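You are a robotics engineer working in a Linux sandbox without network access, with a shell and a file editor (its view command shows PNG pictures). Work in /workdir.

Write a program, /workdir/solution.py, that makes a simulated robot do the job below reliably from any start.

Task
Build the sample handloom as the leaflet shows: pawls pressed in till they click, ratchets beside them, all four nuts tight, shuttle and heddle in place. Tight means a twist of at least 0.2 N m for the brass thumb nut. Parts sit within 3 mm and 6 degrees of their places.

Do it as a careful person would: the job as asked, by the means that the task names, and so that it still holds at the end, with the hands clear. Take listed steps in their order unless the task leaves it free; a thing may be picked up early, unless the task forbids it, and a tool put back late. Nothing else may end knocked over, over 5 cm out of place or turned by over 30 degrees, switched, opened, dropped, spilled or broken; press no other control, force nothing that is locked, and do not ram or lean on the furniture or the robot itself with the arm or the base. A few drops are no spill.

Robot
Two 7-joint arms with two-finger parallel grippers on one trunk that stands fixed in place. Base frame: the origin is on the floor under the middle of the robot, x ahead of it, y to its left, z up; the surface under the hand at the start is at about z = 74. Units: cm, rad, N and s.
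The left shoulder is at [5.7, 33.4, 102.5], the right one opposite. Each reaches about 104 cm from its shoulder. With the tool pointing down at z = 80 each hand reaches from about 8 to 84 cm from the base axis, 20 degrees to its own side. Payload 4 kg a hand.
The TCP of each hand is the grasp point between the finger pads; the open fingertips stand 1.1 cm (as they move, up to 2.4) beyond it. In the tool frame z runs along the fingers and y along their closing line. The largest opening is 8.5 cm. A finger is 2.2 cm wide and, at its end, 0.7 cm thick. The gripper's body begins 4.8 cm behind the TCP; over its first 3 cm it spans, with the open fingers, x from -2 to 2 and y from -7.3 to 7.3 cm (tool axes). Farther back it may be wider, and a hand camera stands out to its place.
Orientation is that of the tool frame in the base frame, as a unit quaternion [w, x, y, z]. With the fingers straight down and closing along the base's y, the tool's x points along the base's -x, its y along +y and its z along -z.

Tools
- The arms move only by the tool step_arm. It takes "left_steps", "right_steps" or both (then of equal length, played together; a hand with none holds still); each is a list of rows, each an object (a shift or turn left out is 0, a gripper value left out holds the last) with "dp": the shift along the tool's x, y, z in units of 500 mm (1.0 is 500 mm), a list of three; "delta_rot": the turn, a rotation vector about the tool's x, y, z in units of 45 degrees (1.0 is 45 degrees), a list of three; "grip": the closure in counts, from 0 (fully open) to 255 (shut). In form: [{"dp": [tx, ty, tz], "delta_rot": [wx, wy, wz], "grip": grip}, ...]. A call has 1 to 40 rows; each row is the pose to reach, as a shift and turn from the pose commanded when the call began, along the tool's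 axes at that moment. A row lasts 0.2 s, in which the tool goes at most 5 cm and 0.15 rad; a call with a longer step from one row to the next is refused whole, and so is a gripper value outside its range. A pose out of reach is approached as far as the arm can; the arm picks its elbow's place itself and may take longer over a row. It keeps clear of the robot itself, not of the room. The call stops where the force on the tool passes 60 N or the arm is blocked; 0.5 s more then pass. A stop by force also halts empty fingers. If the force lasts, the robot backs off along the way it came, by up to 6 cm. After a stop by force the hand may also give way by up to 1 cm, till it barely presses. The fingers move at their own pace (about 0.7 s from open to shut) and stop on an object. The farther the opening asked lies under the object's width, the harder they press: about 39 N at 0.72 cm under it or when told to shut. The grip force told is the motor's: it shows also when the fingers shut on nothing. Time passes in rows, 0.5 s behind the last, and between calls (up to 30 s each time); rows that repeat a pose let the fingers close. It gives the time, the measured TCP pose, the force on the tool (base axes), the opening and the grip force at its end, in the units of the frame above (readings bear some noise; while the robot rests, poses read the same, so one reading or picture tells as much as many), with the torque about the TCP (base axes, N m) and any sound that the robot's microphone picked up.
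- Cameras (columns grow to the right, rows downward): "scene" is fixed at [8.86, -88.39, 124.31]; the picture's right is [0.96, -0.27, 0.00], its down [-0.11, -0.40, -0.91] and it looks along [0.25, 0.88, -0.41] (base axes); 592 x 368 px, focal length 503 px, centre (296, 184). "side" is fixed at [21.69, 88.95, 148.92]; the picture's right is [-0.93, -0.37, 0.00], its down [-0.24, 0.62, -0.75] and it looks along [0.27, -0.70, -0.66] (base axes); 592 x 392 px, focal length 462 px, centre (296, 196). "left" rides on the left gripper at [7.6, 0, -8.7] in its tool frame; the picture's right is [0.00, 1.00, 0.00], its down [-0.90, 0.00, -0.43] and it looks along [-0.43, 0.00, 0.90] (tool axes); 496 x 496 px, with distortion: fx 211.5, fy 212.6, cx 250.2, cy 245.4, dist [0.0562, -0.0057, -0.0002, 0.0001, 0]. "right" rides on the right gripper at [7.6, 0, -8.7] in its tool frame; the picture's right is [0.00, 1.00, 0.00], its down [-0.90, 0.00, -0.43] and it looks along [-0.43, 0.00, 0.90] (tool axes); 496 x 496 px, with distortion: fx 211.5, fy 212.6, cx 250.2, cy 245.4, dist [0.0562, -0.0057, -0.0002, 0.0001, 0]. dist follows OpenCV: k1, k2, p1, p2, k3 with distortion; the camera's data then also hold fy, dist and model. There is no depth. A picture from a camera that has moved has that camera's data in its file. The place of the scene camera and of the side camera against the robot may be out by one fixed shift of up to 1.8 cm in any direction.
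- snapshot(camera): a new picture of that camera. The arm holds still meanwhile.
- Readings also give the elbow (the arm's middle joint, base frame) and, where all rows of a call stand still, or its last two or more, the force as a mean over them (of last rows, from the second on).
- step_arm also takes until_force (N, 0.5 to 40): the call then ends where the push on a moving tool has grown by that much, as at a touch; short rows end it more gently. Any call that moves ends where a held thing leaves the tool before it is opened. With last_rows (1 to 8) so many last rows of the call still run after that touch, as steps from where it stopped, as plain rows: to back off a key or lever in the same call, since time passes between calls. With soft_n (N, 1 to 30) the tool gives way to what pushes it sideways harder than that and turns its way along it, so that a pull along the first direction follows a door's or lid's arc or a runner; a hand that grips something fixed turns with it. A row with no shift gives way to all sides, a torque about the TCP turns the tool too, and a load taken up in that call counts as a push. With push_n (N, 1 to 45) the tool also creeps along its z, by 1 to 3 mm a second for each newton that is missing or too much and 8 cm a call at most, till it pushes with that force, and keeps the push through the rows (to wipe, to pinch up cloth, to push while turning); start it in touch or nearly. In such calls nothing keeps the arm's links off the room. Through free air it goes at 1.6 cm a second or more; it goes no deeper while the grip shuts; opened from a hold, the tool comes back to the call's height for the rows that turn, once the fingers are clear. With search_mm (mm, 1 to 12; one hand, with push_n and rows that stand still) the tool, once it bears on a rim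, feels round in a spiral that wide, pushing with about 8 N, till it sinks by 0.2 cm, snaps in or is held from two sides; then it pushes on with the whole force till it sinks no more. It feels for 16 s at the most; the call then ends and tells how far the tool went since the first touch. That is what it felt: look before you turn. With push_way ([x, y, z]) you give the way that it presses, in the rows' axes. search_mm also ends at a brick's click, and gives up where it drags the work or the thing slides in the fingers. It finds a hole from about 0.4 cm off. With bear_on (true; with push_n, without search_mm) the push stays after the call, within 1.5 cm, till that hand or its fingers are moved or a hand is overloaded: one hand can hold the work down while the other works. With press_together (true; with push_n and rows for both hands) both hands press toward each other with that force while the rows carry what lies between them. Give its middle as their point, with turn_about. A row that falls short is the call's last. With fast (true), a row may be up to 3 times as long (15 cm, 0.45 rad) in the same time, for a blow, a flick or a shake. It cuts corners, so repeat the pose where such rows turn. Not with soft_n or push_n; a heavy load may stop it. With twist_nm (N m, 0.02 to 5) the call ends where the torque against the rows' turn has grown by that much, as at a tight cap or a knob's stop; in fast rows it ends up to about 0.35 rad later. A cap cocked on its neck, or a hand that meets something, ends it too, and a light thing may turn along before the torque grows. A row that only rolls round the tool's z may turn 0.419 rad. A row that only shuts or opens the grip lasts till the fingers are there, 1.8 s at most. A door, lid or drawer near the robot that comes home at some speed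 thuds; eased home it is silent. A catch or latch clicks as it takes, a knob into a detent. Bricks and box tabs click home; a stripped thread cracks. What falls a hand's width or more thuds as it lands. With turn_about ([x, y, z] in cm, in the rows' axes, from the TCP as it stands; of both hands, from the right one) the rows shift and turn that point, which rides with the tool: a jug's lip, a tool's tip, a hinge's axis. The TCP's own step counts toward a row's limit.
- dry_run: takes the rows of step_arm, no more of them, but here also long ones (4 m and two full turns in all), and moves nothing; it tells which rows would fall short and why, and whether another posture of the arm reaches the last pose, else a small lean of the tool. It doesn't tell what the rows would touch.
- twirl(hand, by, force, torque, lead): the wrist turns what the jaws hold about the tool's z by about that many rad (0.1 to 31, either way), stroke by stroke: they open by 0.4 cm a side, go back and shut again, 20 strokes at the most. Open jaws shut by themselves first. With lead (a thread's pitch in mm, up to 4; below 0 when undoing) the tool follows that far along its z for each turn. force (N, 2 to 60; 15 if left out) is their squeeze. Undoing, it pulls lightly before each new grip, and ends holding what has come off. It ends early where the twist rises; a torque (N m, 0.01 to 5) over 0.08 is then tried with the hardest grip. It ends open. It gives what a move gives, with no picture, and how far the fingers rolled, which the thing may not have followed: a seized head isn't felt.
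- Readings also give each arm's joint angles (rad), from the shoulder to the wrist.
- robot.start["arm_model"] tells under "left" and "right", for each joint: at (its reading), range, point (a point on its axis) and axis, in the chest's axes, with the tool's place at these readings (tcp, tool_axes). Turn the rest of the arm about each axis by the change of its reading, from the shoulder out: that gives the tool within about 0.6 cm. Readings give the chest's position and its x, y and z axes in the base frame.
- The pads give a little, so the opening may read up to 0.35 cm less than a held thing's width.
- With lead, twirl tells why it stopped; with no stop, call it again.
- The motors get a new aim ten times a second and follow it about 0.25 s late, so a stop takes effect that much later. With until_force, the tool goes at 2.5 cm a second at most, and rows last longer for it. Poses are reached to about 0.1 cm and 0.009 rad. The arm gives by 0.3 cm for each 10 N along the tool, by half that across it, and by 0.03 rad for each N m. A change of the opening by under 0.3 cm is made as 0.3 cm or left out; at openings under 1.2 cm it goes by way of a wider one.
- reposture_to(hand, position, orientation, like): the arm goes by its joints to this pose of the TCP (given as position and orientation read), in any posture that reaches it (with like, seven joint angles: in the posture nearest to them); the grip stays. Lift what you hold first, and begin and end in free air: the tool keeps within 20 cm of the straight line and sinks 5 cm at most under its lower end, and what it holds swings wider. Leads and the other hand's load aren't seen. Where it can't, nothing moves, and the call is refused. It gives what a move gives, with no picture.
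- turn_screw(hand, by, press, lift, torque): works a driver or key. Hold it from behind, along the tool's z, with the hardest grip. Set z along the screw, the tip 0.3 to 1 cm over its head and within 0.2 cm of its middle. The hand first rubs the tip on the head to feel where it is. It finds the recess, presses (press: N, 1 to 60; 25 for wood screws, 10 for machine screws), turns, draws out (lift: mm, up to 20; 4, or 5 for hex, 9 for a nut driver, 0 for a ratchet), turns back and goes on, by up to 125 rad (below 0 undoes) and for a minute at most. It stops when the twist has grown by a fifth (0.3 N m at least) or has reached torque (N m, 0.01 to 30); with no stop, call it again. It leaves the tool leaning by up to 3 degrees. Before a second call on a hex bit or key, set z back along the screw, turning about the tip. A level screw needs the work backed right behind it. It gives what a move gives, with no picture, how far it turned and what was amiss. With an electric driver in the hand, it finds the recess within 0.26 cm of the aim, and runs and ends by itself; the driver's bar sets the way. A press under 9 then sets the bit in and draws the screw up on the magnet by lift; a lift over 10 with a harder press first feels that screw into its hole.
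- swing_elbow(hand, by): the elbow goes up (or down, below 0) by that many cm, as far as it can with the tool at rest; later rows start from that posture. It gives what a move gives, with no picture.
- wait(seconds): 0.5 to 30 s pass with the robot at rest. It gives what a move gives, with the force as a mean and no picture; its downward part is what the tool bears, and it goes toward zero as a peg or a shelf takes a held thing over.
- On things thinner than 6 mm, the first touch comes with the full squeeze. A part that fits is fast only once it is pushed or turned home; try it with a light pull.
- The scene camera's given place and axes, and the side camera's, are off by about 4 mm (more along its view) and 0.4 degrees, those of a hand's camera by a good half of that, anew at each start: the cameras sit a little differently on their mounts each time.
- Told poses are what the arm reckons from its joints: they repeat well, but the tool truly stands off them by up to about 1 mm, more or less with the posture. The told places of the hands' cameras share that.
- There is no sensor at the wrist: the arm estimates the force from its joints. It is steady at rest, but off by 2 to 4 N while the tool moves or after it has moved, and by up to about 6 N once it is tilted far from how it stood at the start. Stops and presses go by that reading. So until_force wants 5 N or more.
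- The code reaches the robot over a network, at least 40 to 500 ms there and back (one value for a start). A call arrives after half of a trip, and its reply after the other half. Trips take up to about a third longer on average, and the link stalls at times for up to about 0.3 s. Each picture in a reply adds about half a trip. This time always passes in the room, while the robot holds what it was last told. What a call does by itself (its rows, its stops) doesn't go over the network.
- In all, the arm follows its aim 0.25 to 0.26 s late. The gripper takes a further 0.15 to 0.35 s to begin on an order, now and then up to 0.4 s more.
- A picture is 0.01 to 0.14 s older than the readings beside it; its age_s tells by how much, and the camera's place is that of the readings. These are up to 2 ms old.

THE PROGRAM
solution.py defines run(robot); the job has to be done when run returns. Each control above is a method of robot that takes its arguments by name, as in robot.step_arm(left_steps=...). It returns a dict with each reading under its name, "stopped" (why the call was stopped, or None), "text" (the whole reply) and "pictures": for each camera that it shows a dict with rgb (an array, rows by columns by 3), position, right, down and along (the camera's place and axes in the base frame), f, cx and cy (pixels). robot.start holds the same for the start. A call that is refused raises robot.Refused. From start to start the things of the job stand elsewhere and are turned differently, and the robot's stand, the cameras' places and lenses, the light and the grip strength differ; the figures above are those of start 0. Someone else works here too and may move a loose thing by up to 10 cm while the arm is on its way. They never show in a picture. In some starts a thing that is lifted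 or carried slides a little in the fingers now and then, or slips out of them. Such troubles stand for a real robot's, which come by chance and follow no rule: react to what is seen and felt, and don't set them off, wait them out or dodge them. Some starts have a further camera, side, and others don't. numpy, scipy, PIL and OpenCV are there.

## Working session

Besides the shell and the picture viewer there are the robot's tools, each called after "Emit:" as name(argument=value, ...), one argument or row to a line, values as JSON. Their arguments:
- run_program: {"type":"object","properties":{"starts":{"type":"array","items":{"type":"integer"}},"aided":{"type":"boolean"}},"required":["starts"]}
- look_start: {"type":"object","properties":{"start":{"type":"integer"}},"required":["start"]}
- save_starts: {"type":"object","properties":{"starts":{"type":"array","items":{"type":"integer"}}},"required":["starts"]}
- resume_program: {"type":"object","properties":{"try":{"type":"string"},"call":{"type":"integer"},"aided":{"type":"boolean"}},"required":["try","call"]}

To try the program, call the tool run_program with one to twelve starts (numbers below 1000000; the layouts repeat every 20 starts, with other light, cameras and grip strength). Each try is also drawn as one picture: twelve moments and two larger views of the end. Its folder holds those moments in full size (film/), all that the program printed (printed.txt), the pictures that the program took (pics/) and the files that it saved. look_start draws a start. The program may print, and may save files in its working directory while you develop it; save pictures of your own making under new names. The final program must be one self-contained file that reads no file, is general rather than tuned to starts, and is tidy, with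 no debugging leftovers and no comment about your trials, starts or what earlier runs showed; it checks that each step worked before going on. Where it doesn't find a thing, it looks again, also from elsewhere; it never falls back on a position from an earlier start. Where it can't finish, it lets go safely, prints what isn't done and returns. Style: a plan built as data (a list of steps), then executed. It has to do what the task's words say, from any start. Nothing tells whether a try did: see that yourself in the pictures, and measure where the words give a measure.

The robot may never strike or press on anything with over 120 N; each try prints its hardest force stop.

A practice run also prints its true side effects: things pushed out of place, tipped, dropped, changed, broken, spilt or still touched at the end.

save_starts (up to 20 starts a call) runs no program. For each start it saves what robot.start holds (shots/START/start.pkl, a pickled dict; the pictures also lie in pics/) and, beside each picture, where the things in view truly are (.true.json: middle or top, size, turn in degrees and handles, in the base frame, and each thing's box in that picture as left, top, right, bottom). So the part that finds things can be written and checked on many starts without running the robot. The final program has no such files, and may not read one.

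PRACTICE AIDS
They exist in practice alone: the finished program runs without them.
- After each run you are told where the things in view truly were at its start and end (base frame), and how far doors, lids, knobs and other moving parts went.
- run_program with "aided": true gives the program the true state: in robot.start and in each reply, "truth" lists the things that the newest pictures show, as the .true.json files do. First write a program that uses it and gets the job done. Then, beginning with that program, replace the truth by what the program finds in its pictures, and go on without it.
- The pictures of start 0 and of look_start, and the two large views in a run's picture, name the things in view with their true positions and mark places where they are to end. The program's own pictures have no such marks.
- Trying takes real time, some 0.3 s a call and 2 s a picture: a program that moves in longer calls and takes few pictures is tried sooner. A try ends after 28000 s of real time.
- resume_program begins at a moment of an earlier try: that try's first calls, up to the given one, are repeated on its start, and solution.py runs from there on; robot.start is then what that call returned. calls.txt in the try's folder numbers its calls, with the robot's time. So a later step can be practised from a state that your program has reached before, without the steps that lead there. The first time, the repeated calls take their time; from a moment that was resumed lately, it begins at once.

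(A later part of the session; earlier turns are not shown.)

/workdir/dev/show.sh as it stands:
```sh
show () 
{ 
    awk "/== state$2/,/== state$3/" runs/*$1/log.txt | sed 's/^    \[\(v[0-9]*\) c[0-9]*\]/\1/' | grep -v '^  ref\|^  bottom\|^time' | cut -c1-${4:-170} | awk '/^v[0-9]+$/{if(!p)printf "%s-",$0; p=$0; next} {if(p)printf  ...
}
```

Emit:
run_program(
  starts=[64,67,68,69,72,73,75,78,61],
  aided=true,
)

```text
start 64: the program ran to its end; ended at 1835 s after 668 calls; force stops 0; side effects: none; picture: runs/021_start64/film.png
truly, at the start (base frame, cm): loom cheek middle [44.5, 15.0, 77.3], turned -90.0 degrees; heddle block middle [34.7, 32.6, 77.5], turned -75.0 degrees; loom cheek middle [44.5, 20.2, 77.3], turned -90.0 degrees; heddle block middle [61.8, 26.6, 76.7], turned 36.0 degrees; warp beam middle [41.2, -23.9, 77.2], turned -90.0 degrees; cloth beam middle [41.2, -31.6, 77.2], turned -90.0 degrees; bearing block middle [36.3, 28.5, 75.5], turned -92.0 degrees; bearing block middle [28.2, 40.4, 75.3], turned -144.0 degrees; bearing block middle [45.5, 31.0, 75.5], turned -90.0 degrees; bearing block middle [25.3, 30.7, 75.5], turned 177.0 degrees; rigid heddle middle [44.5, 25.5, 79.2], turned 0.0 degrees; orange stick shuttle middle [44.5, -38.5, 76.2], turned 0.0 degrees; ratchet pawl middle [27.5, -9.5, 78.0], turned -90.0 degrees; ratchet pawl middle [27.5, -15.5, 78.0], turned -90.0 degrees; brass thumb nut middle [30.3, -46.0, 75.6], turned 26.0 degrees; brass thumb nut middle [36.0, -50.0, 75.3], turned -171.0 degrees
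truly, at the end (base frame, cm): loom cheek middle [44.6, 8.9, 78.9], turned -90.0 degrees; heddle block middle [44.6, 8.9, 82.9], turned 90.0 degrees; loom cheek middle [44.5, -14.1, 78.9], turned -90.0 degrees; heddle block middle [44.5, -14.2, 82.9], turned -90.0 degrees; warp beam middle [54.5, -4.3, 81.1], turned 180.0 degrees; cloth beam middle [34.6, -4.1, 81.1], turned 180.0 degrees; bearing block middle [35.6, -14.1, 82.1], turned 89.0 degrees; bearing block middle [53.5, 8.9, 82.1], turned -90.0 degrees; bearing block middle [35.6, 8.9, 82.1], turned 90.0 degrees; bearing block middle [53.3, -14.1, 82.1], turned -90.0 degrees; rigid heddle middle [44.5, -2.5, 86.6], turned -90.0 degrees; orange stick shuttle middle [40.8, -2.6, 81.1], turned 90.0 degrees; ratchet pawl middle [51.5, -16.7, 78.3], turned -90.0 degrees; ratchet pawl middle [37.4, -16.7, 78.3], turned -90.0 degrees; brass thumb nut middle [37.4, 8.9, 83.6], turned 22.0 degrees; brass thumb nut middle [37.3, -14.1, 83.6], turned 178.0 degrees

start 67: the program ran to its end; ended at 1714 s after 623 calls; force stops 0; side effects: none; picture: runs/021_start67/film.png
truly, at the start (base frame, cm): loom cheek middle [44.5, 20.0, 77.3], turned -90.0 degrees; heddle block middle [54.5, 36.0, 77.7], turned 90.0 degrees; loom cheek middle [44.5, 25.2, 77.3], turned -90.0 degrees; heddle block middle [63.1, 33.9, 76.7], turned 128.0 degrees; warp beam middle [41.2, -18.9, 77.2], turned -90.0 degrees; cloth beam middle [41.2, -26.6, 77.2], turned -90.0 degrees; bearing block middle [39.2, 36.2, 75.5], turned 1.0 degrees; bearing block middle [32.3, 44.0, 75.5], turned 38.0 degrees; bearing block middle [45.5, 36.0, 75.5], turned -90.0 degrees; bearing block middle [25.9, 41.7, 75.5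], turned -28.0 degrees; rigid heddle middle [44.5, 30.5, 79.2], turned 0.0 degrees; orange stick shuttle middle [44.5, -33.5, 76.2], turned 0.0 degrees; ratchet pawl middle [27.5, -4.5, 78.0], turned -90.0 degrees; ratchet pawl middle [27.5, -10.5, 78.0], turned -90.0 degrees; brass thumb nut middle [33.4, -38.5, 75.6], turned -180.0 degrees; brass thumb nut middle [34.5, -44.5, 74.9], turned 76.0 degrees
truly, at the end (base frame, cm): loom cheek middle [44.4, 13.0, 78.9], turned -91.0 degrees; heddle block middle [44.5, 12.9, 82.9], turned 89.0 degrees; loom cheek middle [43.8, -10.0, 78.9], turned -91.0 degrees; heddle block middle [43.8, -10.1, 82.9], turned -92.0 degrees; warp beam middle [54.1, -0.4, 81.1], turned 178.0 degrees; cloth beam middle [34.1, 0.2, 81.1], turned 178.0 degrees; bearing block middle [35.6, 13.2, 82.1], turned 89.0 degrees; bearing block middle [53.3, 12.7, 82.1], turned -92.0 degrees; bearing block middle [52.6, -10.3, 82.1], turned -92.0 degrees; bearing block middle [34.9, -9.8, 82.1], turned 90.0 degrees; rigid heddle middle [44.2, 1.4, 86.6], turned 88.0 degrees; orange stick shuttle middle [40.4, 1.7, 81.1], turned 89.0 degrees; ratchet pawl middle [36.6, -12.4, 78.3], turned -92.0 degrees; ratchet pawl middle [50.7, -12.8, 78.3], turned -1.0 degrees; brass thumb nut middle [51.0, -10.2, 83.6], turned -169.0 degrees; brass thumb nut middle [36.6, -9.8, 83.6], turned 50.0 degrees

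start 68: the program ran to its end; ended at 2574 s after 1043 calls; force stops 0; side effects: none; picture: runs/021_start68/film.png
truly, at the start (base frame, cm): loom cheek middle [64.5, 15.0, 77.3], turned -90.0 degrees; heddle block middle [74.5, 31.0, 77.7], turned 90.0 degrees; loom cheek middle [69.8, 20.5, 77.3], turned 92.0 degrees; heddle block middle [83.2, 27.9, 76.7], turned 37.0 degrees; warp beam middle [61.2, -23.9, 77.2], turned -90.0 degrees; cloth beam middle [61.2, -31.6, 77.2], turned -90.0 degrees; bearing block middle [52.9, 30.5, 75.5], turned -76.0 degrees; bearing block middle [53.5, 37.7, 75.5], turned -95.0 degrees; bearing block middle [63.4, 32.2, 75.5], turned 104.0 degrees; bearing block middle [65.5, 36.5, 75.5], turned -90.0 degrees; rigid heddle middle [64.5, 25.5, 79.2], turned 0.0 degrees; orange stick shuttle middle [64.5, -38.5, 76.2], turned 0.0 degrees; ratchet pawl middle [47.5, -9.5, 78.0], turned -90.0 degrees; ratchet pawl middle [47.5, -15.5, 78.0], turned -90.0 degrees; brass thumb nut middle [54.5, -43.5, 75.6], turned 163.0 degrees; brass thumb nut middle [59.8, -47.7, 75.6], turned 165.0 degrees
truly, at the end (base frame, cm): loom cheek middle [63.3, 10.0, 78.9], turned -91.0 degrees; heddle block middle [63.3, 10.0, 82.9], turned 89.0 degrees; loom cheek middle [62.8, -13.0, 78.9], turned 89.0 degrees; heddle block middle [65.0, -13.1, 83.7], turned -106.0 degrees; warp beam middle [73.0, -3.3, 81.1], turned 179.0 degrees; cloth beam middle [53.0, -3.0, 81.1], turned 179.0 degrees; bearing block middle [71.8, -13.2, 82.1], turned -90.0 degrees; bearing block middle [72.2, 9.9, 82.1], turned -90.0 degrees; bearing block middle [53.9, -13.0, 82.1], turned 89.0 degrees; bearing block middle [54.3, 10.1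, 82.1], turned 89.0 degrees; rigid heddle middle [67.2, -3.7, 81.3], turned 115.0 degrees; orange stick shuttle middle [59.3, -1.5, 81.1], turned 89.0 degrees; ratchet pawl middle [55.8, -15.5, 78.3], turned -91.0 degrees; ratchet pawl middle [69.9, -15.8, 78.3], turned -91.0 degrees; brass thumb nut middle [70.1, -13.2, 83.6], turned 140.0 degrees; brass thumb nut middle [56.0, 10.1, 83.6], turned 151.0 degrees
cloth beam: the cloth beam is not in its place
back left bearing block: a bearing block slipped out of the left hand
front left bearing block: a bearing block slipped out of the left hand
heddle: the heddle is not in its place
A heddle is no longer where it was.
heddle: a heddle is not to be found
heddle: a heddle is not to be found
heddle: a heddle is not to be found
Stopped: the heddle could not be put in. Not done: heddle.

start 69: the program ran to its end; ended at 1701 s after 624 calls; force stops 0; side effects: none; picture: runs/021_start69/film.png
truly, at the start (base frame, cm): loom cheek middle [49.5, 25.0, 77.3], turned -90.0 degrees; heddle block middle [59.5, 41.0, 77.7], turned 90.0 degrees; loom cheek middle [49.5, 30.2, 77.3], turned -90.0 degrees; heddle block middle [65.5, 40.1, 76.7], turned -165.0 degrees; warp beam middle [46.2, -13.9, 77.2], turned -90.0 degrees; cloth beam middle [46.2, -21.6, 77.2], turned -90.0 degrees; bearing block middle [50.2, 40.3, 75.5], turned 69.0 degrees; bearing block middle [31.0, 36.2, 75.5], turned 19.0 degrees; bearing block middle [33.1, 28.2, 75.5], turned 82.0 degrees; bearing block middle [50.5, 46.5, 75.5], turned -90.0 degrees; rigid heddle middle [49.5, 35.5, 79.2], turned 0.0 degrees; orange stick shuttle middle [49.5, -28.5, 76.2], turned 0.0 degrees; ratchet pawl middle [32.5, 0.5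, 78.0], turned -90.0 degrees; ratchet pawl middle [32.5, -5.5, 78.0], turned -90.0 degrees; brass thumb nut middle [34.5, -33.2, 75.6], turned 14.0 degrees; brass thumb nut middle [40.5, -36.5, 75.6], turned -45.0 degrees
truly, at the end (base frame, cm): loom cheek middle [49.2, 18.8, 78.9], turned -90.0 degrees; heddle block middle [49.3, 18.8, 82.9], turned 90.0 degrees; loom cheek middle [49.4, -4.3, 78.9], turned -90.0 degrees; heddle block middle [49.4, -4.3, 82.9], turned -90.0 degrees; warp beam middle [59.3, 5.5, 81.1], turned -180.0 degrees; cloth beam middle [39.4, 5.7, 81.1], turned -180.0 degrees; bearing block middle [40.5, -4.4, 82.1], turned 90.0 degrees; bearing block middle [58.4, -4.3, 82.1], turned -91.0 degrees; bearing block middle [40.3, 18.7, 82.1], turned 90.0 degrees; bearing block middle [58.2, 18.8, 82.1], turned -90.0 degrees; rigid heddle middle [49.4, 7.2, 86.6], turned -90.0 degrees; orange stick shuttle middle [45.5, 7.4, 81.1], turned -90.0 degrees; ratchet pawl middle [56.5, -6.8, 78.3], turned -90.0 degrees; ratchet pawl middle [42.4, -6.9, 78.3], turned -90.0 degrees; brass thumb nut middle [42.2, -4.3, 83.6], turned -6.0 degrees; brass thumb nut middle [56.6, -4.2, 83.6], turned -46.0 degrees

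start 72: the program ran to its end; ended at 1870 s after 686 calls; force stops 0; side effects: none; picture: runs/021_start72/film.png
truly, at the start (base frame, cm): loom cheek middle [59.5, 20.0, 77.3], turned -90.0 degrees; heddle block middle [69.5, 36.0, 77.7], turned 90.0 degrees; loom cheek middle [59.5, 25.2, 77.3], turned -90.0 degrees; heddle block middle [78.7, 44.0, 75.0], turned -97.0 degrees; warp beam middle [56.2, -18.9, 77.2], turned -90.0 degrees; cloth beam middle [56.2, -26.6, 77.2], turned -90.0 degrees; bearing block middle [42.7, 31.2, 75.5], turned -66.0 degrees; bearing block middle [46.1, 44.8, 75.4], turned -26.0 degrees; bearing block middle [43.1, 37.9, 75.5], turned -110.0 degrees; bearing block middle [41.4, 25.8, 75.5], turned -88.0 degrees; rigid heddle middle [59.5, 30.5, 79.2], turned 0.0 degrees; orange stick shuttle middle [59.5, -33.5, 76.2], turned 0.0 degrees; ratchet pawl middle [42.5, -4.5, 78.0], turned -90.0 degrees; ratchet pawl middle [42.5, -10.5, 78.0], turned -90.0 degrees; brass thumb nut middle [48.6, -41.2, 75.6], turned -145.0 degrees; brass thumb nut middle [58.7, -41.7, 75.6], turned -157.0 degrees
truly, at the end (base frame, cm): loom cheek middle [59.1, 14.1, 78.9], turned -89.0 degrees; heddle block middle [59.1, 14.1, 82.9], turned 91.0 degrees; loom cheek middle [59.4, -9.0, 78.9], turned -89.0 degrees; heddle block middle [59.4, -9.0, 82.9], turned -89.0 degrees; warp beam middle [69.3, 1.0, 81.1], turned -179.0 degrees; cloth beam middle [49.3, 0.6, 81.1], turned -179.0 degrees; bearing block middle [50.1, 13.9, 82.1], turned 91.0 degrees; bearing block middle [50.5, -9.1, 82.1], turned 92.0 degrees; bearing block middle [67.9, 14.1, 82.1], turned -91.0 degrees; bearing block middle [68.3, -8.8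, 82.1], turned -89.0 degrees; rigid heddle middle [59.2, 2.5, 86.6], turned -89.0 degrees; orange stick shuttle middle [55.4, 2.5, 81.1], turned -89.0 degrees; ratchet pawl middle [52.4, -11.6, 78.3], turned -89.0 degrees; ratchet pawl middle [66.5, -11.4, 78.3], turned -89.0 degrees; brass thumb nut middle [51.8, 14.0, 83.6], turned -154.0 degrees; brass thumb nut middle [52.2, -9.0, 83.6], turned -166.0 degrees
back right bearing block: the bearing block is not squarely between the fingers
A bearing block is no longer where it was.

start 73: the program ran to its end; ended at 2266 s after 950 calls; force stops 0; side effects: none; picture: runs/021_start73/film.png
truly, at the start (base frame, cm): loom cheek middle [49.5, 25.0, 77.3], turned -90.0 degrees; heddle block middle [32.9, 44.2, 77.5], turned -42.0 degrees; loom cheek middle [49.5, 30.2, 77.3], turned -90.0 degrees; heddle block middle [67.5, 48.2, 76.7], turned -55.0 degrees; warp beam middle [46.2, -13.9, 77.2], turned -90.0 degrees; cloth beam middle [46.2, -21.6, 77.2], turned -90.0 degrees; bearing block middle [39.1, 41.7, 75.5], turned 116.0 degrees; bearing block middle [40.0, 48.5, 75.5], turned -93.0 degrees; bearing block middle [51.0, 40.3, 75.5], turned 132.0 degrees; bearing block middle [30.8, 33.4, 75.5], turned -141.0 degrees; rigid heddle middle [49.5, 35.5, 79.2], turned 0.0 degrees; orange stick shuttle middle [49.5, -28.5, 76.2], turned 0.0 degrees; ratchet pawl middle [32.5, 0.5, 78.0], turned -90.0 degrees; ratchet pawl middle [32.5, -5.5, 78.0], turned -90.0 degrees; brass thumb nut middle [35.6, -39.5, 74.9], turned -10.0 degrees; brass thumb nut middle [47.1, -39.9, 74.8], turned -93.0 degrees
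truly, at the end (base frame, cm): loom cheek middle [49.6, 18.9, 78.9], turned -90.0 degrees; heddle block middle [47.2, -3.8, 83.8], turned -89.0 degrees; loom cheek middle [49.5, -4.1, 78.9], turned -90.0 degrees; heddle block middle [49.6, 18.9, 82.9], turned 89.0 degrees; warp beam middle [59.5, 5.8, 81.1], turned 180.0 degrees; cloth beam middle [39.6, 5.7, 81.1], turned 180.0 degrees; bearing block middle [58.4, -4.2, 82.1], turned -89.0 degrees; bearing block middle [58.5, 18.9, 82.1], turned -90.0 degrees; bearing block middle [40.7, 18.9, 82.1], turned 91.0 degrees; bearing block middle [40.5, -4.2, 82.1], turned 91.0 degrees; rigid heddle middle [47.4, 5.8, 82.6], turned 54.0 degrees; orange stick shuttle middle [45.7, 7.4, 81.1], turned 90.0 degrees; ratchet pawl middle [42.4, -6.7, 78.3], turned -90.0 degrees; ratchet pawl middle [56.5, -6.8, 78.3], turned -90.0 degrees; brass thumb nut middle [42.2, -4.1, 83.6], turned -5.0 degrees; brass thumb nut middle [56.7, 18.8, 83.6], turned -121.0 degrees
front left bearing block: the bearing block is no longer where it was
A bearing block is no longer where it was.
heddle: the heddle is not in its place
A heddle is no longer where it was.
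heddle: a heddle is not to be found
heddle: a heddle is not to be found
heddle: a heddle is not to be found
Stopped: the heddle could not be put in. Not done: heddle.

start 75: the program ran to its end; ended at 2080 s after 729 calls; force stops 0; side effects: none; picture: runs/021_start75/film.png
truly, at the start (base frame, cm): loom cheek middle [64.5, 30.0, 77.3], turned -90.0 degrees; heddle block middle [59.3, 44.6, 77.5], turned -40.0 degrees; loom cheek middle [64.5, 35.2, 77.3], turned -90.0 degrees; heddle block middle [79.8, 51.5, 76.7], turned 165.0 degrees; warp beam middle [61.2, -8.9, 77.2], turned -90.0 degrees; cloth beam middle [61.2, -16.6, 77.2], turned -90.0 degrees; bearing block middle [49.8, 41.8, 75.5], turned -169.0 degrees; bearing block middle [56.8, 54.1, 75.5], turned -139.0 degrees; bearing block middle [65.5, 46.0, 75.5], turned -90.0 degrees; bearing block middle [45.9, 31.6, 75.5], turned 45.0 degrees; rigid heddle middle [64.5, 40.5, 79.2], turned 0.0 degrees; orange stick shuttle middle [64.5, -23.5, 76.2], turned 0.0 degrees; ratchet pawl middle [47.5, 5.5, 78.0], turned -90.0 degrees; ratchet pawl middle [47.5, -0.5, 78.0], turned -90.0 degrees; brass thumb nut middle [54.3, -30.8, 75.6], turned -176.0 degrees; brass thumb nut middle [58.9, -35.1, 74.8], turned 155.0 degrees
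truly, at the end (base frame, cm): loom cheek middle [61.2, 26.3, 78.9], turned -89.0 degrees; heddle block middle [61.3, 3.3, 82.9], turned -90.0 degrees; loom cheek middle [61.4, 3.3, 78.9], turned -90.0 degrees; heddle block middle [61.3, 26.3, 82.9], turned 90.0 degrees; warp beam middle [71.3, 13.2, 81.1], turned -180.0 degrees; cloth beam middle [51.3, 13.0, 81.1], turned -180.0 degrees; bearing block middle [70.3, 3.5, 82.1], turned -90.0 degrees; bearing block middle [70.0, 26.3, 82.1], turned -91.0 degrees; bearing block middle [52.4, 3.3, 82.1], turned 91.0 degrees; bearing block middle [52.3, 26.3, 82.1], turned 90.0 degrees; rigid heddle middle [61.3, 14.8, 86.6], turned -90.0 degrees; orange stick shuttle middle [57.5, 14.9, 81.1], turned -89.0 degrees; ratchet pawl middle [54.3, 0.7, 78.3], turned -90.0 degrees; ratchet pawl middle [68.4, 0.8, 78.3], turned -90.0 degrees; brass thumb nut middle [54.0, 26.3, 83.6], turned 176.0 degrees; brass thumb nut middle [68.4, 26.4, 83.6], turned 145.0 degrees
front pawl: a pawl slipped out of the left hand

start 78: the program ran to its end; ended at 2707 s after 1022 calls; force stops 0; side effects: none; picture: runs/021_start78/film.png
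truly, at the start (base frame, cm): loom cheek middle [59.5, 15.0, 77.3], turned -90.0 degrees; heddle block middle [69.5, 31.0, 77.7], turned 90.0 degrees; loom cheek middle [59.5, 20.2, 77.3], turned -90.0 degrees; heddle block middle [79.7, 35.0, 75.0], turned 116.0 degrees; warp beam middle [56.1, -23.9, 77.2], turned -90.0 degrees; cloth beam middle [56.2, -31.6, 77.2], turned -90.0 degrees; bearing block middle [48.5, 30.9, 75.5], turned 110.0 degrees; bearing block middle [39.9, 18.1, 75.5], turned -68.0 degrees; bearing block middle [60.5, 31.0, 75.5], turned -90.0 degrees; bearing block middle [40.7, 24.5, 75.5], turned 130.0 degrees; rigid heddle middle [59.5, 25.5, 79.2], turned 0.0 degrees; orange stick shuttle middle [59.5, -38.5, 76.2], turned 0.0 degrees; ratchet pawl middle [42.5, -9.5, 78.0], turned -90.0 degrees; ratchet pawl middle [42.5, -15.5, 78.0], turned -90.0 degrees; brass thumb nut middle [46.5, -43.2, 75.6], turned 122.0 degrees; brass thumb nut middle [51.8, -43.2, 75.6], turned 178.0 degrees
truly, at the end (base frame, cm): loom cheek middle [59.3, 8.9, 78.9], turned -90.0 degrees; heddle block middle [59.4, 9.0, 82.9], turned 90.0 degrees; loom cheek middle [59.5, -14.1, 78.9], turned -90.0 degrees; heddle block middle [59.5, -14.1, 82.9], turned 90.0 degrees; warp beam middle [69.5, -4.1, 81.1], turned -180.0 degrees; cloth beam middle [49.4, -4.3, 81.1], turned -180.0 degrees; bearing block middle [68.5, -14.1, 82.1], turned -90.0 degrees; bearing block middle [68.3, 9.0, 82.1], turned -89.0 degrees; bearing block middle [50.6, -14.2, 82.1], turned 90.0 degrees; bearing block middle [50.5, 8.8, 82.1], turned 91.0 degrees; rigid heddle middle [63.5, -4.4, 82.1], turned -87.0 degrees; orange stick shuttle middle [55.6, -2.6, 81.1], turned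 -90.0 degrees; ratchet pawl middle [66.6, -16.6, 78.3], turned -89.0 degrees; ratchet pawl middle [52.5, -16.8, 78.3], turned -90.0 degrees; brass thumb nut middle [66.6, 9.0, 83.6], turned 121.0 degrees; brass thumb nut middle [52.4, -14.2, 83.6], turned 146.0 degrees
back left nut: a thumb nut slipped out of the left hand
right heddle block: a heddle block slipped out of the left hand
shuttle: the shuttle is not in its place
heddle: the heddle is not in its place
A heddle is no longer where it was.
heddle: a heddle is not to be found
heddle: a heddle is not to be found
heddle: a heddle is not to be found
Stopped: the heddle could not be put in. Not done: heddle.

start 61: the program ran to its end; ended at 766 s after 450 calls; force stops 0; side effects: none; picture: runs/021_start61/film.png
truly, at the start (base frame, cm): loom cheek middle [43.8, 16.2, 77.3], turned -88.0 degrees; heddle block middle [54.7, 33.7, 77.7], turned -143.0 degrees; loom cheek middle [44.5, 20.2, 77.3], turned -90.0 degrees; heddle block middle [61.1, 30.8, 76.7], turned -169.0 degrees; warp beam middle [41.1, -23.9, 77.2], turned -90.0 degrees; cloth beam middle [41.1, -31.6, 77.2], turned -90.0 degrees; bearing block middle [27.3, 20.8, 75.5], turned 104.0 degrees; bearing block middle [32.3, 36.6, 75.5], turned -19.0 degrees; bearing block middle [45.4, 29.9, 75.5], turned 80.0 degrees; bearing block middle [26.1, 30.2, 75.5], turned -128.0 degrees; rigid heddle middle [44.5, 25.5, 79.2], turned 0.0 degrees; orange stick shuttle middle [44.5, -38.5, 76.2], turned 0.0 degrees; ratchet pawl middle [27.5, -9.5, 78.0], turned -90.0 degrees; ratchet pawl middle [27.5, -15.5, 78.0], turned -90.0 degrees; brass thumb nut middle [32.5, -49.3, 75.1], turned -15.0 degrees; brass thumb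 nut middle [39.0, -48.3, 75.6], turned -118.0 degrees
truly, at the end (base frame, cm): loom cheek middle [44.8, 8.5, 78.9], turned -91.0 degrees; heddle block middle [54.7, 33.7, 77.7], turned -143.0 degrees; loom cheek middle [46.8, 17.0, 75.8], turned -10.0 degrees; heddle block middle [61.1, 30.8, 76.7], turned -169.0 degrees; warp beam middle [41.2, -23.9, 77.2], turned -90.0 degrees; cloth beam middle [41.2, -31.6, 77.2], turned -90.0 degrees; bearing block middle [27.4, 20.8, 75.5], turned 104.0 degrees; bearing block middle [32.3, 36.6, 75.5], turned -19.0 degrees; bearing block middle [45.4, 29.9, 75.5], turned 80.0 degrees; bearing block middle [26.2, 30.2, 75.5], turned -128.0 degrees; rigid heddle middle [44.5, 25.5, 79.2], turned 0.0 degrees; orange stick shuttle middle [44.5, -38.5, 76.2], turned 0.0 degrees; ratchet pawl middle [51.5, -17.3, 78.3], turned -90.0 degrees; ratchet pawl middle [37.4, -17.1, 78.3], turned -91.0 degrees; brass thumb nut middle [32.6, -49.3, 75.1], turned -16.0 degrees; brass thumb nut middle [39.0, -48.3, 75.6], turned -118.0 degrees
back pawl: the back pawl has not gone home
right cheek: a cheek slipped out of the right hand
right cheek: a cheek is not to be found
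right cheek: a cheek is not to be found
right cheek: a cheek is not to be found
Stopped: the right cheek could not be put in. Not done: right cheek, warp beam, cloth beam, back left bearing block, front left bearing block, back right bearing block, front right bearing block, back left nut, front left nut, back right nut, front right nut, left heddle block, right heddle block, shuttle, heddle.
```

```bash
cd /workdir; source dev/show.sh; for s in 68 73; do echo "#### $s"; show $s 17 99 210 | head -24; done; echo '#### 78';  show 78 15 99 210 | grep -v '  base' | head -60
```

```text
#### 68
== state17 at call 732
v205-v206 examined heddle [64.58 25.49 79.12 90.25 0.04 0.01] 0.63 2
move heddle left True 0.82 [64.58 25.49 84.57 -179.75 -0.01 -179.96] [63.13 -1.59 92.05 -91.08 0 -180] (0 0 3.70) 2.60
v207-v207   take left [64.6 25.48 79.12 -89.74 -0.04 -0.01] by [0.01 0.02 0 0.02 0 0] 0.64 0.63 116
  held 1.20 [0 0.03 0.04 -0.2 -0.01 -0.15] [-0.4 -0.3 2]
v208-v209   in hand ([0 0 0] 0.63) 43
  base [63.15 -1.55 76.4 -0.72] by [0.02 0.04 0.36] 0.66 1234
  lowered [0.03 0.03 2.29] [-1 1.6 0]
  pushed [-0.02 -0.09 1.83]
  searched [-0.01 0.41 -1.81] the left tool went since the first touch: [0.06, 0.16, -3.31] | stopped in row 3 (left hand): it sank and bears again, or is held from two sides; the commanded pose is now the meas
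v210-v210   base [63.16 -1.61 76.4 -0.71] by [0.01 -0.06 0.01] 0.65 1210
v211-v211   base [63.13 -1.61 76.4 -0.66] by [-0.03 0 0.05] 0.60 1435
  confirm [0.44 -0.04 0.71] [-0.04 1.8 0.06] 0.34 405
v212-v212   base [63.12 -1.56 76.4 -0.64] by [-0.01 0.05 0.02] 0.73 1319
  confirm [0.36 -0.07 0.55] [-0.03 0.01 0.06] 0.35 736
v213-v213   base [63.13 -1.55 76.4 -0.68] by [0.01 0.02 -0.03] 0.68 1171
  confirm [0.5 -0.15 0.63] [-0.04 0.02 0.05] 0.38 1057
heddle: the heddle is not in its place
v214-v216   base [63.12 -1.53 76.4 -0.93] by [-0.02 0.02 -0.25] 0.59 3045
v217-v218 examined heddle [63.13 -3.57 86.24 0.22 0.01 -0.01] 0.23 2
v219-v219 examined heddle [62.4 -1.7 86.16 -0.25 -0.01 -0.04] 0.27 3
A heddle is no longer where it was.
v220-v253 heddle: a heddle is not to be found
v254-v256   base [63.15 -1.55 76.4 -0.88] by [0.03 -0.02 0.05] 0.51 3789
#### 73
== state17 at call 634
v179-v180 examined heddle [49.72 35.73 79.25 90.29 -0.08 -0.03] 0.61 2
v181-v181 examined heddle [49.67 35.74 79.17 90.24 0 -0.06] 0.64 3
move heddle left True 0.55 [49.66 35.74 84.62 0.24 -0.06 180] [49.7 7.6 92.05 89.82 0 -180] (0 0 3.70) 2.60
v182-v182   take left [49.68 35.75 79.17 90.26 0.01 -0.06] by [0.01 -0.01 0 0.02 0 0] 0.63 0.75 118
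  held 1.19 [0.01 -0.03 0.03 -0.2 -0.52 0.12] [2.1 1.1 0.2]
v183-v184   in hand ([0 0 0] 0.73) 55
  base [49.69 7.59 76.4 0.02] by [-0.01 -0.01 0.2] 0.68 1090
  lowered [0.02 0.06 1.7] [1.4 0.5 0.4]
  pushed [0.07 -0.04 1.71]
  searched [0.03 -1.29 -2.65] the left tool went since the first touch: [0.01, -0.47, -4.4] | stopped in row 3 (left hand): it sank and bears again, or is held from two sides; the commanded pose is now the meas
v185-v185   base [49.72 7.58 76.4 0.05] by [0.02 -0.01 0.03] 0.67 1087
v186-v186   base [49.75 7.54 76.4 0.04] by [0.03 -0.04 -0.01] 0.64 1467
  confirm [-0.06 -0.53 -0.14] [-0.03 1.79 0.05] 0.38 404
v187-v187   base [49.73 7.59 76.4 0] by [-0.02 0.06 -0.03] 0.69 1491
  confirm [-0.12 -0.33 -0.35] [-0.04 1.83 0.05] 0.36 715
v188-v188   base [49.69 7.54 76.4 -0.1] by [-0.04 -0.05 -0.1] 0.58 1471
  confirm [-0.06 -0.29 -0.13] [-0.05 1.82 0.06] 0.35 1014
heddle: the heddle is not in its place
v189-v191   base [49.7 7.56 76.4 -0.05] by [0.01 0.01 0.05] 0.60 3402
v192-v193 examined heddle [49.66 9.4 86.61 179.89 -0.01 0.01] 0.35 2
v194-v194 examined heddle [49.69 7.5 86.52 179.9 -0.14 -0.03] 0.41 3
A heddle is no longer where it was.
v195-v228 heddle: a heddle is not to be found
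#### 78
== state15 at call 567
v161-v162 examined heddle block [79.4 34.96 74.85 -121.96 0 -90] 0.80 2
move right heddle block left False 20.76 [79.87 34.67 76.9 -31.96 -15 180] [41.17 16.56 77.84 -91.65 -15 180] (0 0 1.10) 5.00
v163-v163   take left [79.4 34.97 74.86 -122 0 -90] by [0 -0.01 -0.01 0 0.04 0] 0.77 0.72 110
  held 3.60 [-0.02 0.06 -0.12 -0.16 -0.01 -0.11] [-0.3 -0.2 0.2]
v164-v164     !c585 step_arm time_s: 1816.2 | heard: thud | stopped in row 16 (left hand): the held thing left the tool; the commanded pose is now the measured one
right heddle block: a heddle block slipped out of the left hand
v165-v168 found heddle block [51.71 18.13 75.69 14.36 0 90] 0.79
v172-v173 examined heddle block [51.72 17.99 75.55 14.52 -0.01 90] 0.72 2
move right heddle block right False 16.77 [51.99 16.93 77.67 104.52 0 179.99] [40.9 16.05 77.92 74.82 0 -180] (0 0 1.10) 5.00
v174-v174   take right [51.72 18 75.54 14.53 -0.01 90] by [0.01 -0.01 -0.01 0 0.02 0] 0.70 0.65 83
  held 3.60 [0.09 0 0.05 0.15 -0.27 -0.2] [2 0.4 0.5]
v175-v176   in hand ([0 0 0] 0.70) 50
  lowered [-0.02 0.05 -0.24] [-0.1 0.6 3.2]
v177-v178 examined heddle block [41.15 17.37 75.65 -14.52 0 90] 0.72 2
move right heddle block right True 8.64 [40.43 14.58 77.43 75.48 -45 180] [59.33 -15.97 85.68 -89.38 45 -180] (0 0 1.10) 5.00
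v179-v179   take right [41.14 17.38 75.66 -14.63 0 90] by [-0.01 0.01 -0.01 0 -0.1 0] 0.73 0.76 73
  held 3.60 [0.01 -0.03 -0.04 -0.06 -0.35 -0.02] [-0.2 0.2 -0.5]
v180-v181   in hand ([0 0 0] 0.76) 46
v182-v182   in hand ([0 0 0] 0.76) 46
  lowered [-0.09 0.07 1.05] [-2.6 0.1 -1.5]
  pushed [-0.05 0.1 0.45]
  confirm [1.01 -0.33 0.55] [-0.03 0.05 0.02] 0.73 170
right heddle block: done
== state16 at call 649
v185-v186 examined shuttle [59.35 -38.56 76.22 -89.8 0 -0.01] 0.65 2
move shuttle right True 0.55 [59.35 -38.56 78.07 0.2 0.01 180] [55.45 -2.7 83 -89.15 0 180] (0 0 0) 4.00
v187-v187   take right [59.36 -38.53 76.21 90.23 0 0.01] by [0.03 -0.01 -0.01 0.03 0 0] 0.63 0.78 158
  held 2.60 [-0.06 -0.01 -0.02 0.23 0.01 -0.46] [0.7 0.9 1]
v188-v189   in hand ([0 0 0] 0.86) 106
v190-v190   in hand ([0 0 0] 0.87) 106
  lowered [0.12 -0.03 0.3] [2.1 1.7 1.1]
  pushed [0.14 0.02 0.17]
  confirm [0.33 -8.62 -0.04] [0.13 -0.08 0.21] 0.77 388
  confirm [0.36 -9.42 -0.05] [0.13 -0.08 0.2] 0.79 598
  confirm [0.38 -9.95 -0.06] [0.13 -0.08 0.21] 0.79 796
shuttle: the shuttle is not in its place
v198-v199 examined shuttle [55.56 -2.8 81.35 1.14 -11.21 -0.08] 0.73 2
move shuttle right True 0.43 [55.2 -2.8 83.17 91.12 0.08 168.79] [55.46 -2.73 83 90.75 0 180] (0 0 0) 4.00
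v200-v200   take right [55.55 -2.79 81.34 -178.76 11.77 0.06] by [0.02 -0.01 -0.01 0.1 0.56 -0.04] 0.70 0.73 162
  held 2.60 [-0.03 0.03 -0.03 -0.33 -0.11 -0.16] [1.4 0.8 0.3]
v201-v202   in hand ([0 0 0] 0.72) 105
v203-v203   in hand ([0 0 0] 0.74) 105
  lowered [0.06 -0.02 -0.04] [2.1 0.9 0.8]
  confirm [-0.15 0.27 0.48] [-0.06 -0.01 0.07] 0.70 346
shuttle: done
== state17 at call 715
v206-v207 examined heddle [59.35 25.39 79.19 90.03 0.04 -0.01] 0.57 2
v208-v208 examined heddle [59.32 25.38 79.12 90.03 0.08 0.03] 0.63 3
move heddle left True 0.55 [59.32 25.39 84.57 -179.97 -0.03 -179.92] [59.22 -2.72 92.05 90.84 0 180] (0 0 3.70) 2.60
v209-v209   take left [59.33 25.39 79.13 -89.98 -0.09 -0.03] by [-0.01 0.01 0.01 -0.01 0 0] 0.62 0.58 118
  held 1.20 [0 0.08 -0.06 -0.21 -0.03 0.14] [0.2 1.3 -0.3]
v210-v211   in hand ([0 0 0] 0.61) 48
  lowered [-0.08 -0.05 3.11] [0.5 0.8 -0.7]
  pushed [0.07 -0.03 2.98]
  searched [0.03 0.23 1.62] the left tool went since the first touch: [-0.09, 0.29, -1.34] | stopped in row 3 (left hand): it sank and bears again, or is held from two sides; the commanded pose is now the measu
  searched [0 -0.48 -2.06] the left tool went since the first touch: [-0.03, 0.22, -3.76] | stopped in row 3 (left hand): it sank and bears again, or is held from two sides; the commanded pose is now the measur
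  confirm [-0.21 -0.55 -0.75] [-0.01 0.95 -0.07] 0.27 411
  confirm [0.02 -0.16 -0.16] [-0.06 -1.88 0.05] 0.25 742
  confirm [0.1 -0.34 0.04] [-0.04 -0.03 0.01] 0.26 1067
```

```bash
cd /workdir && wc -l src/*.py && ls runs | tail -20
```

```text
   274 src/a_geom.py
   116 src/b_kit.py
   190 src/c_vision.py
   213 src/d_arm.py
    90 src/e_kinds.py
   216 src/f_find.py
   194 src/g_bench.py
   212 src/h_plan.py
   202 src/i_look.py
   398 src/j_build.py
    42 src/k_leaflet.py
  2147 total
018_start39
019_start40
020_start42
020_start43
020_start45
020_start51
020_start54
020_start56
020_start57
020_start59
020_start66
021_start61
021_start64
021_start67
021_start68
021_start69
021_start72
021_start73
021_start75
021_start78
```

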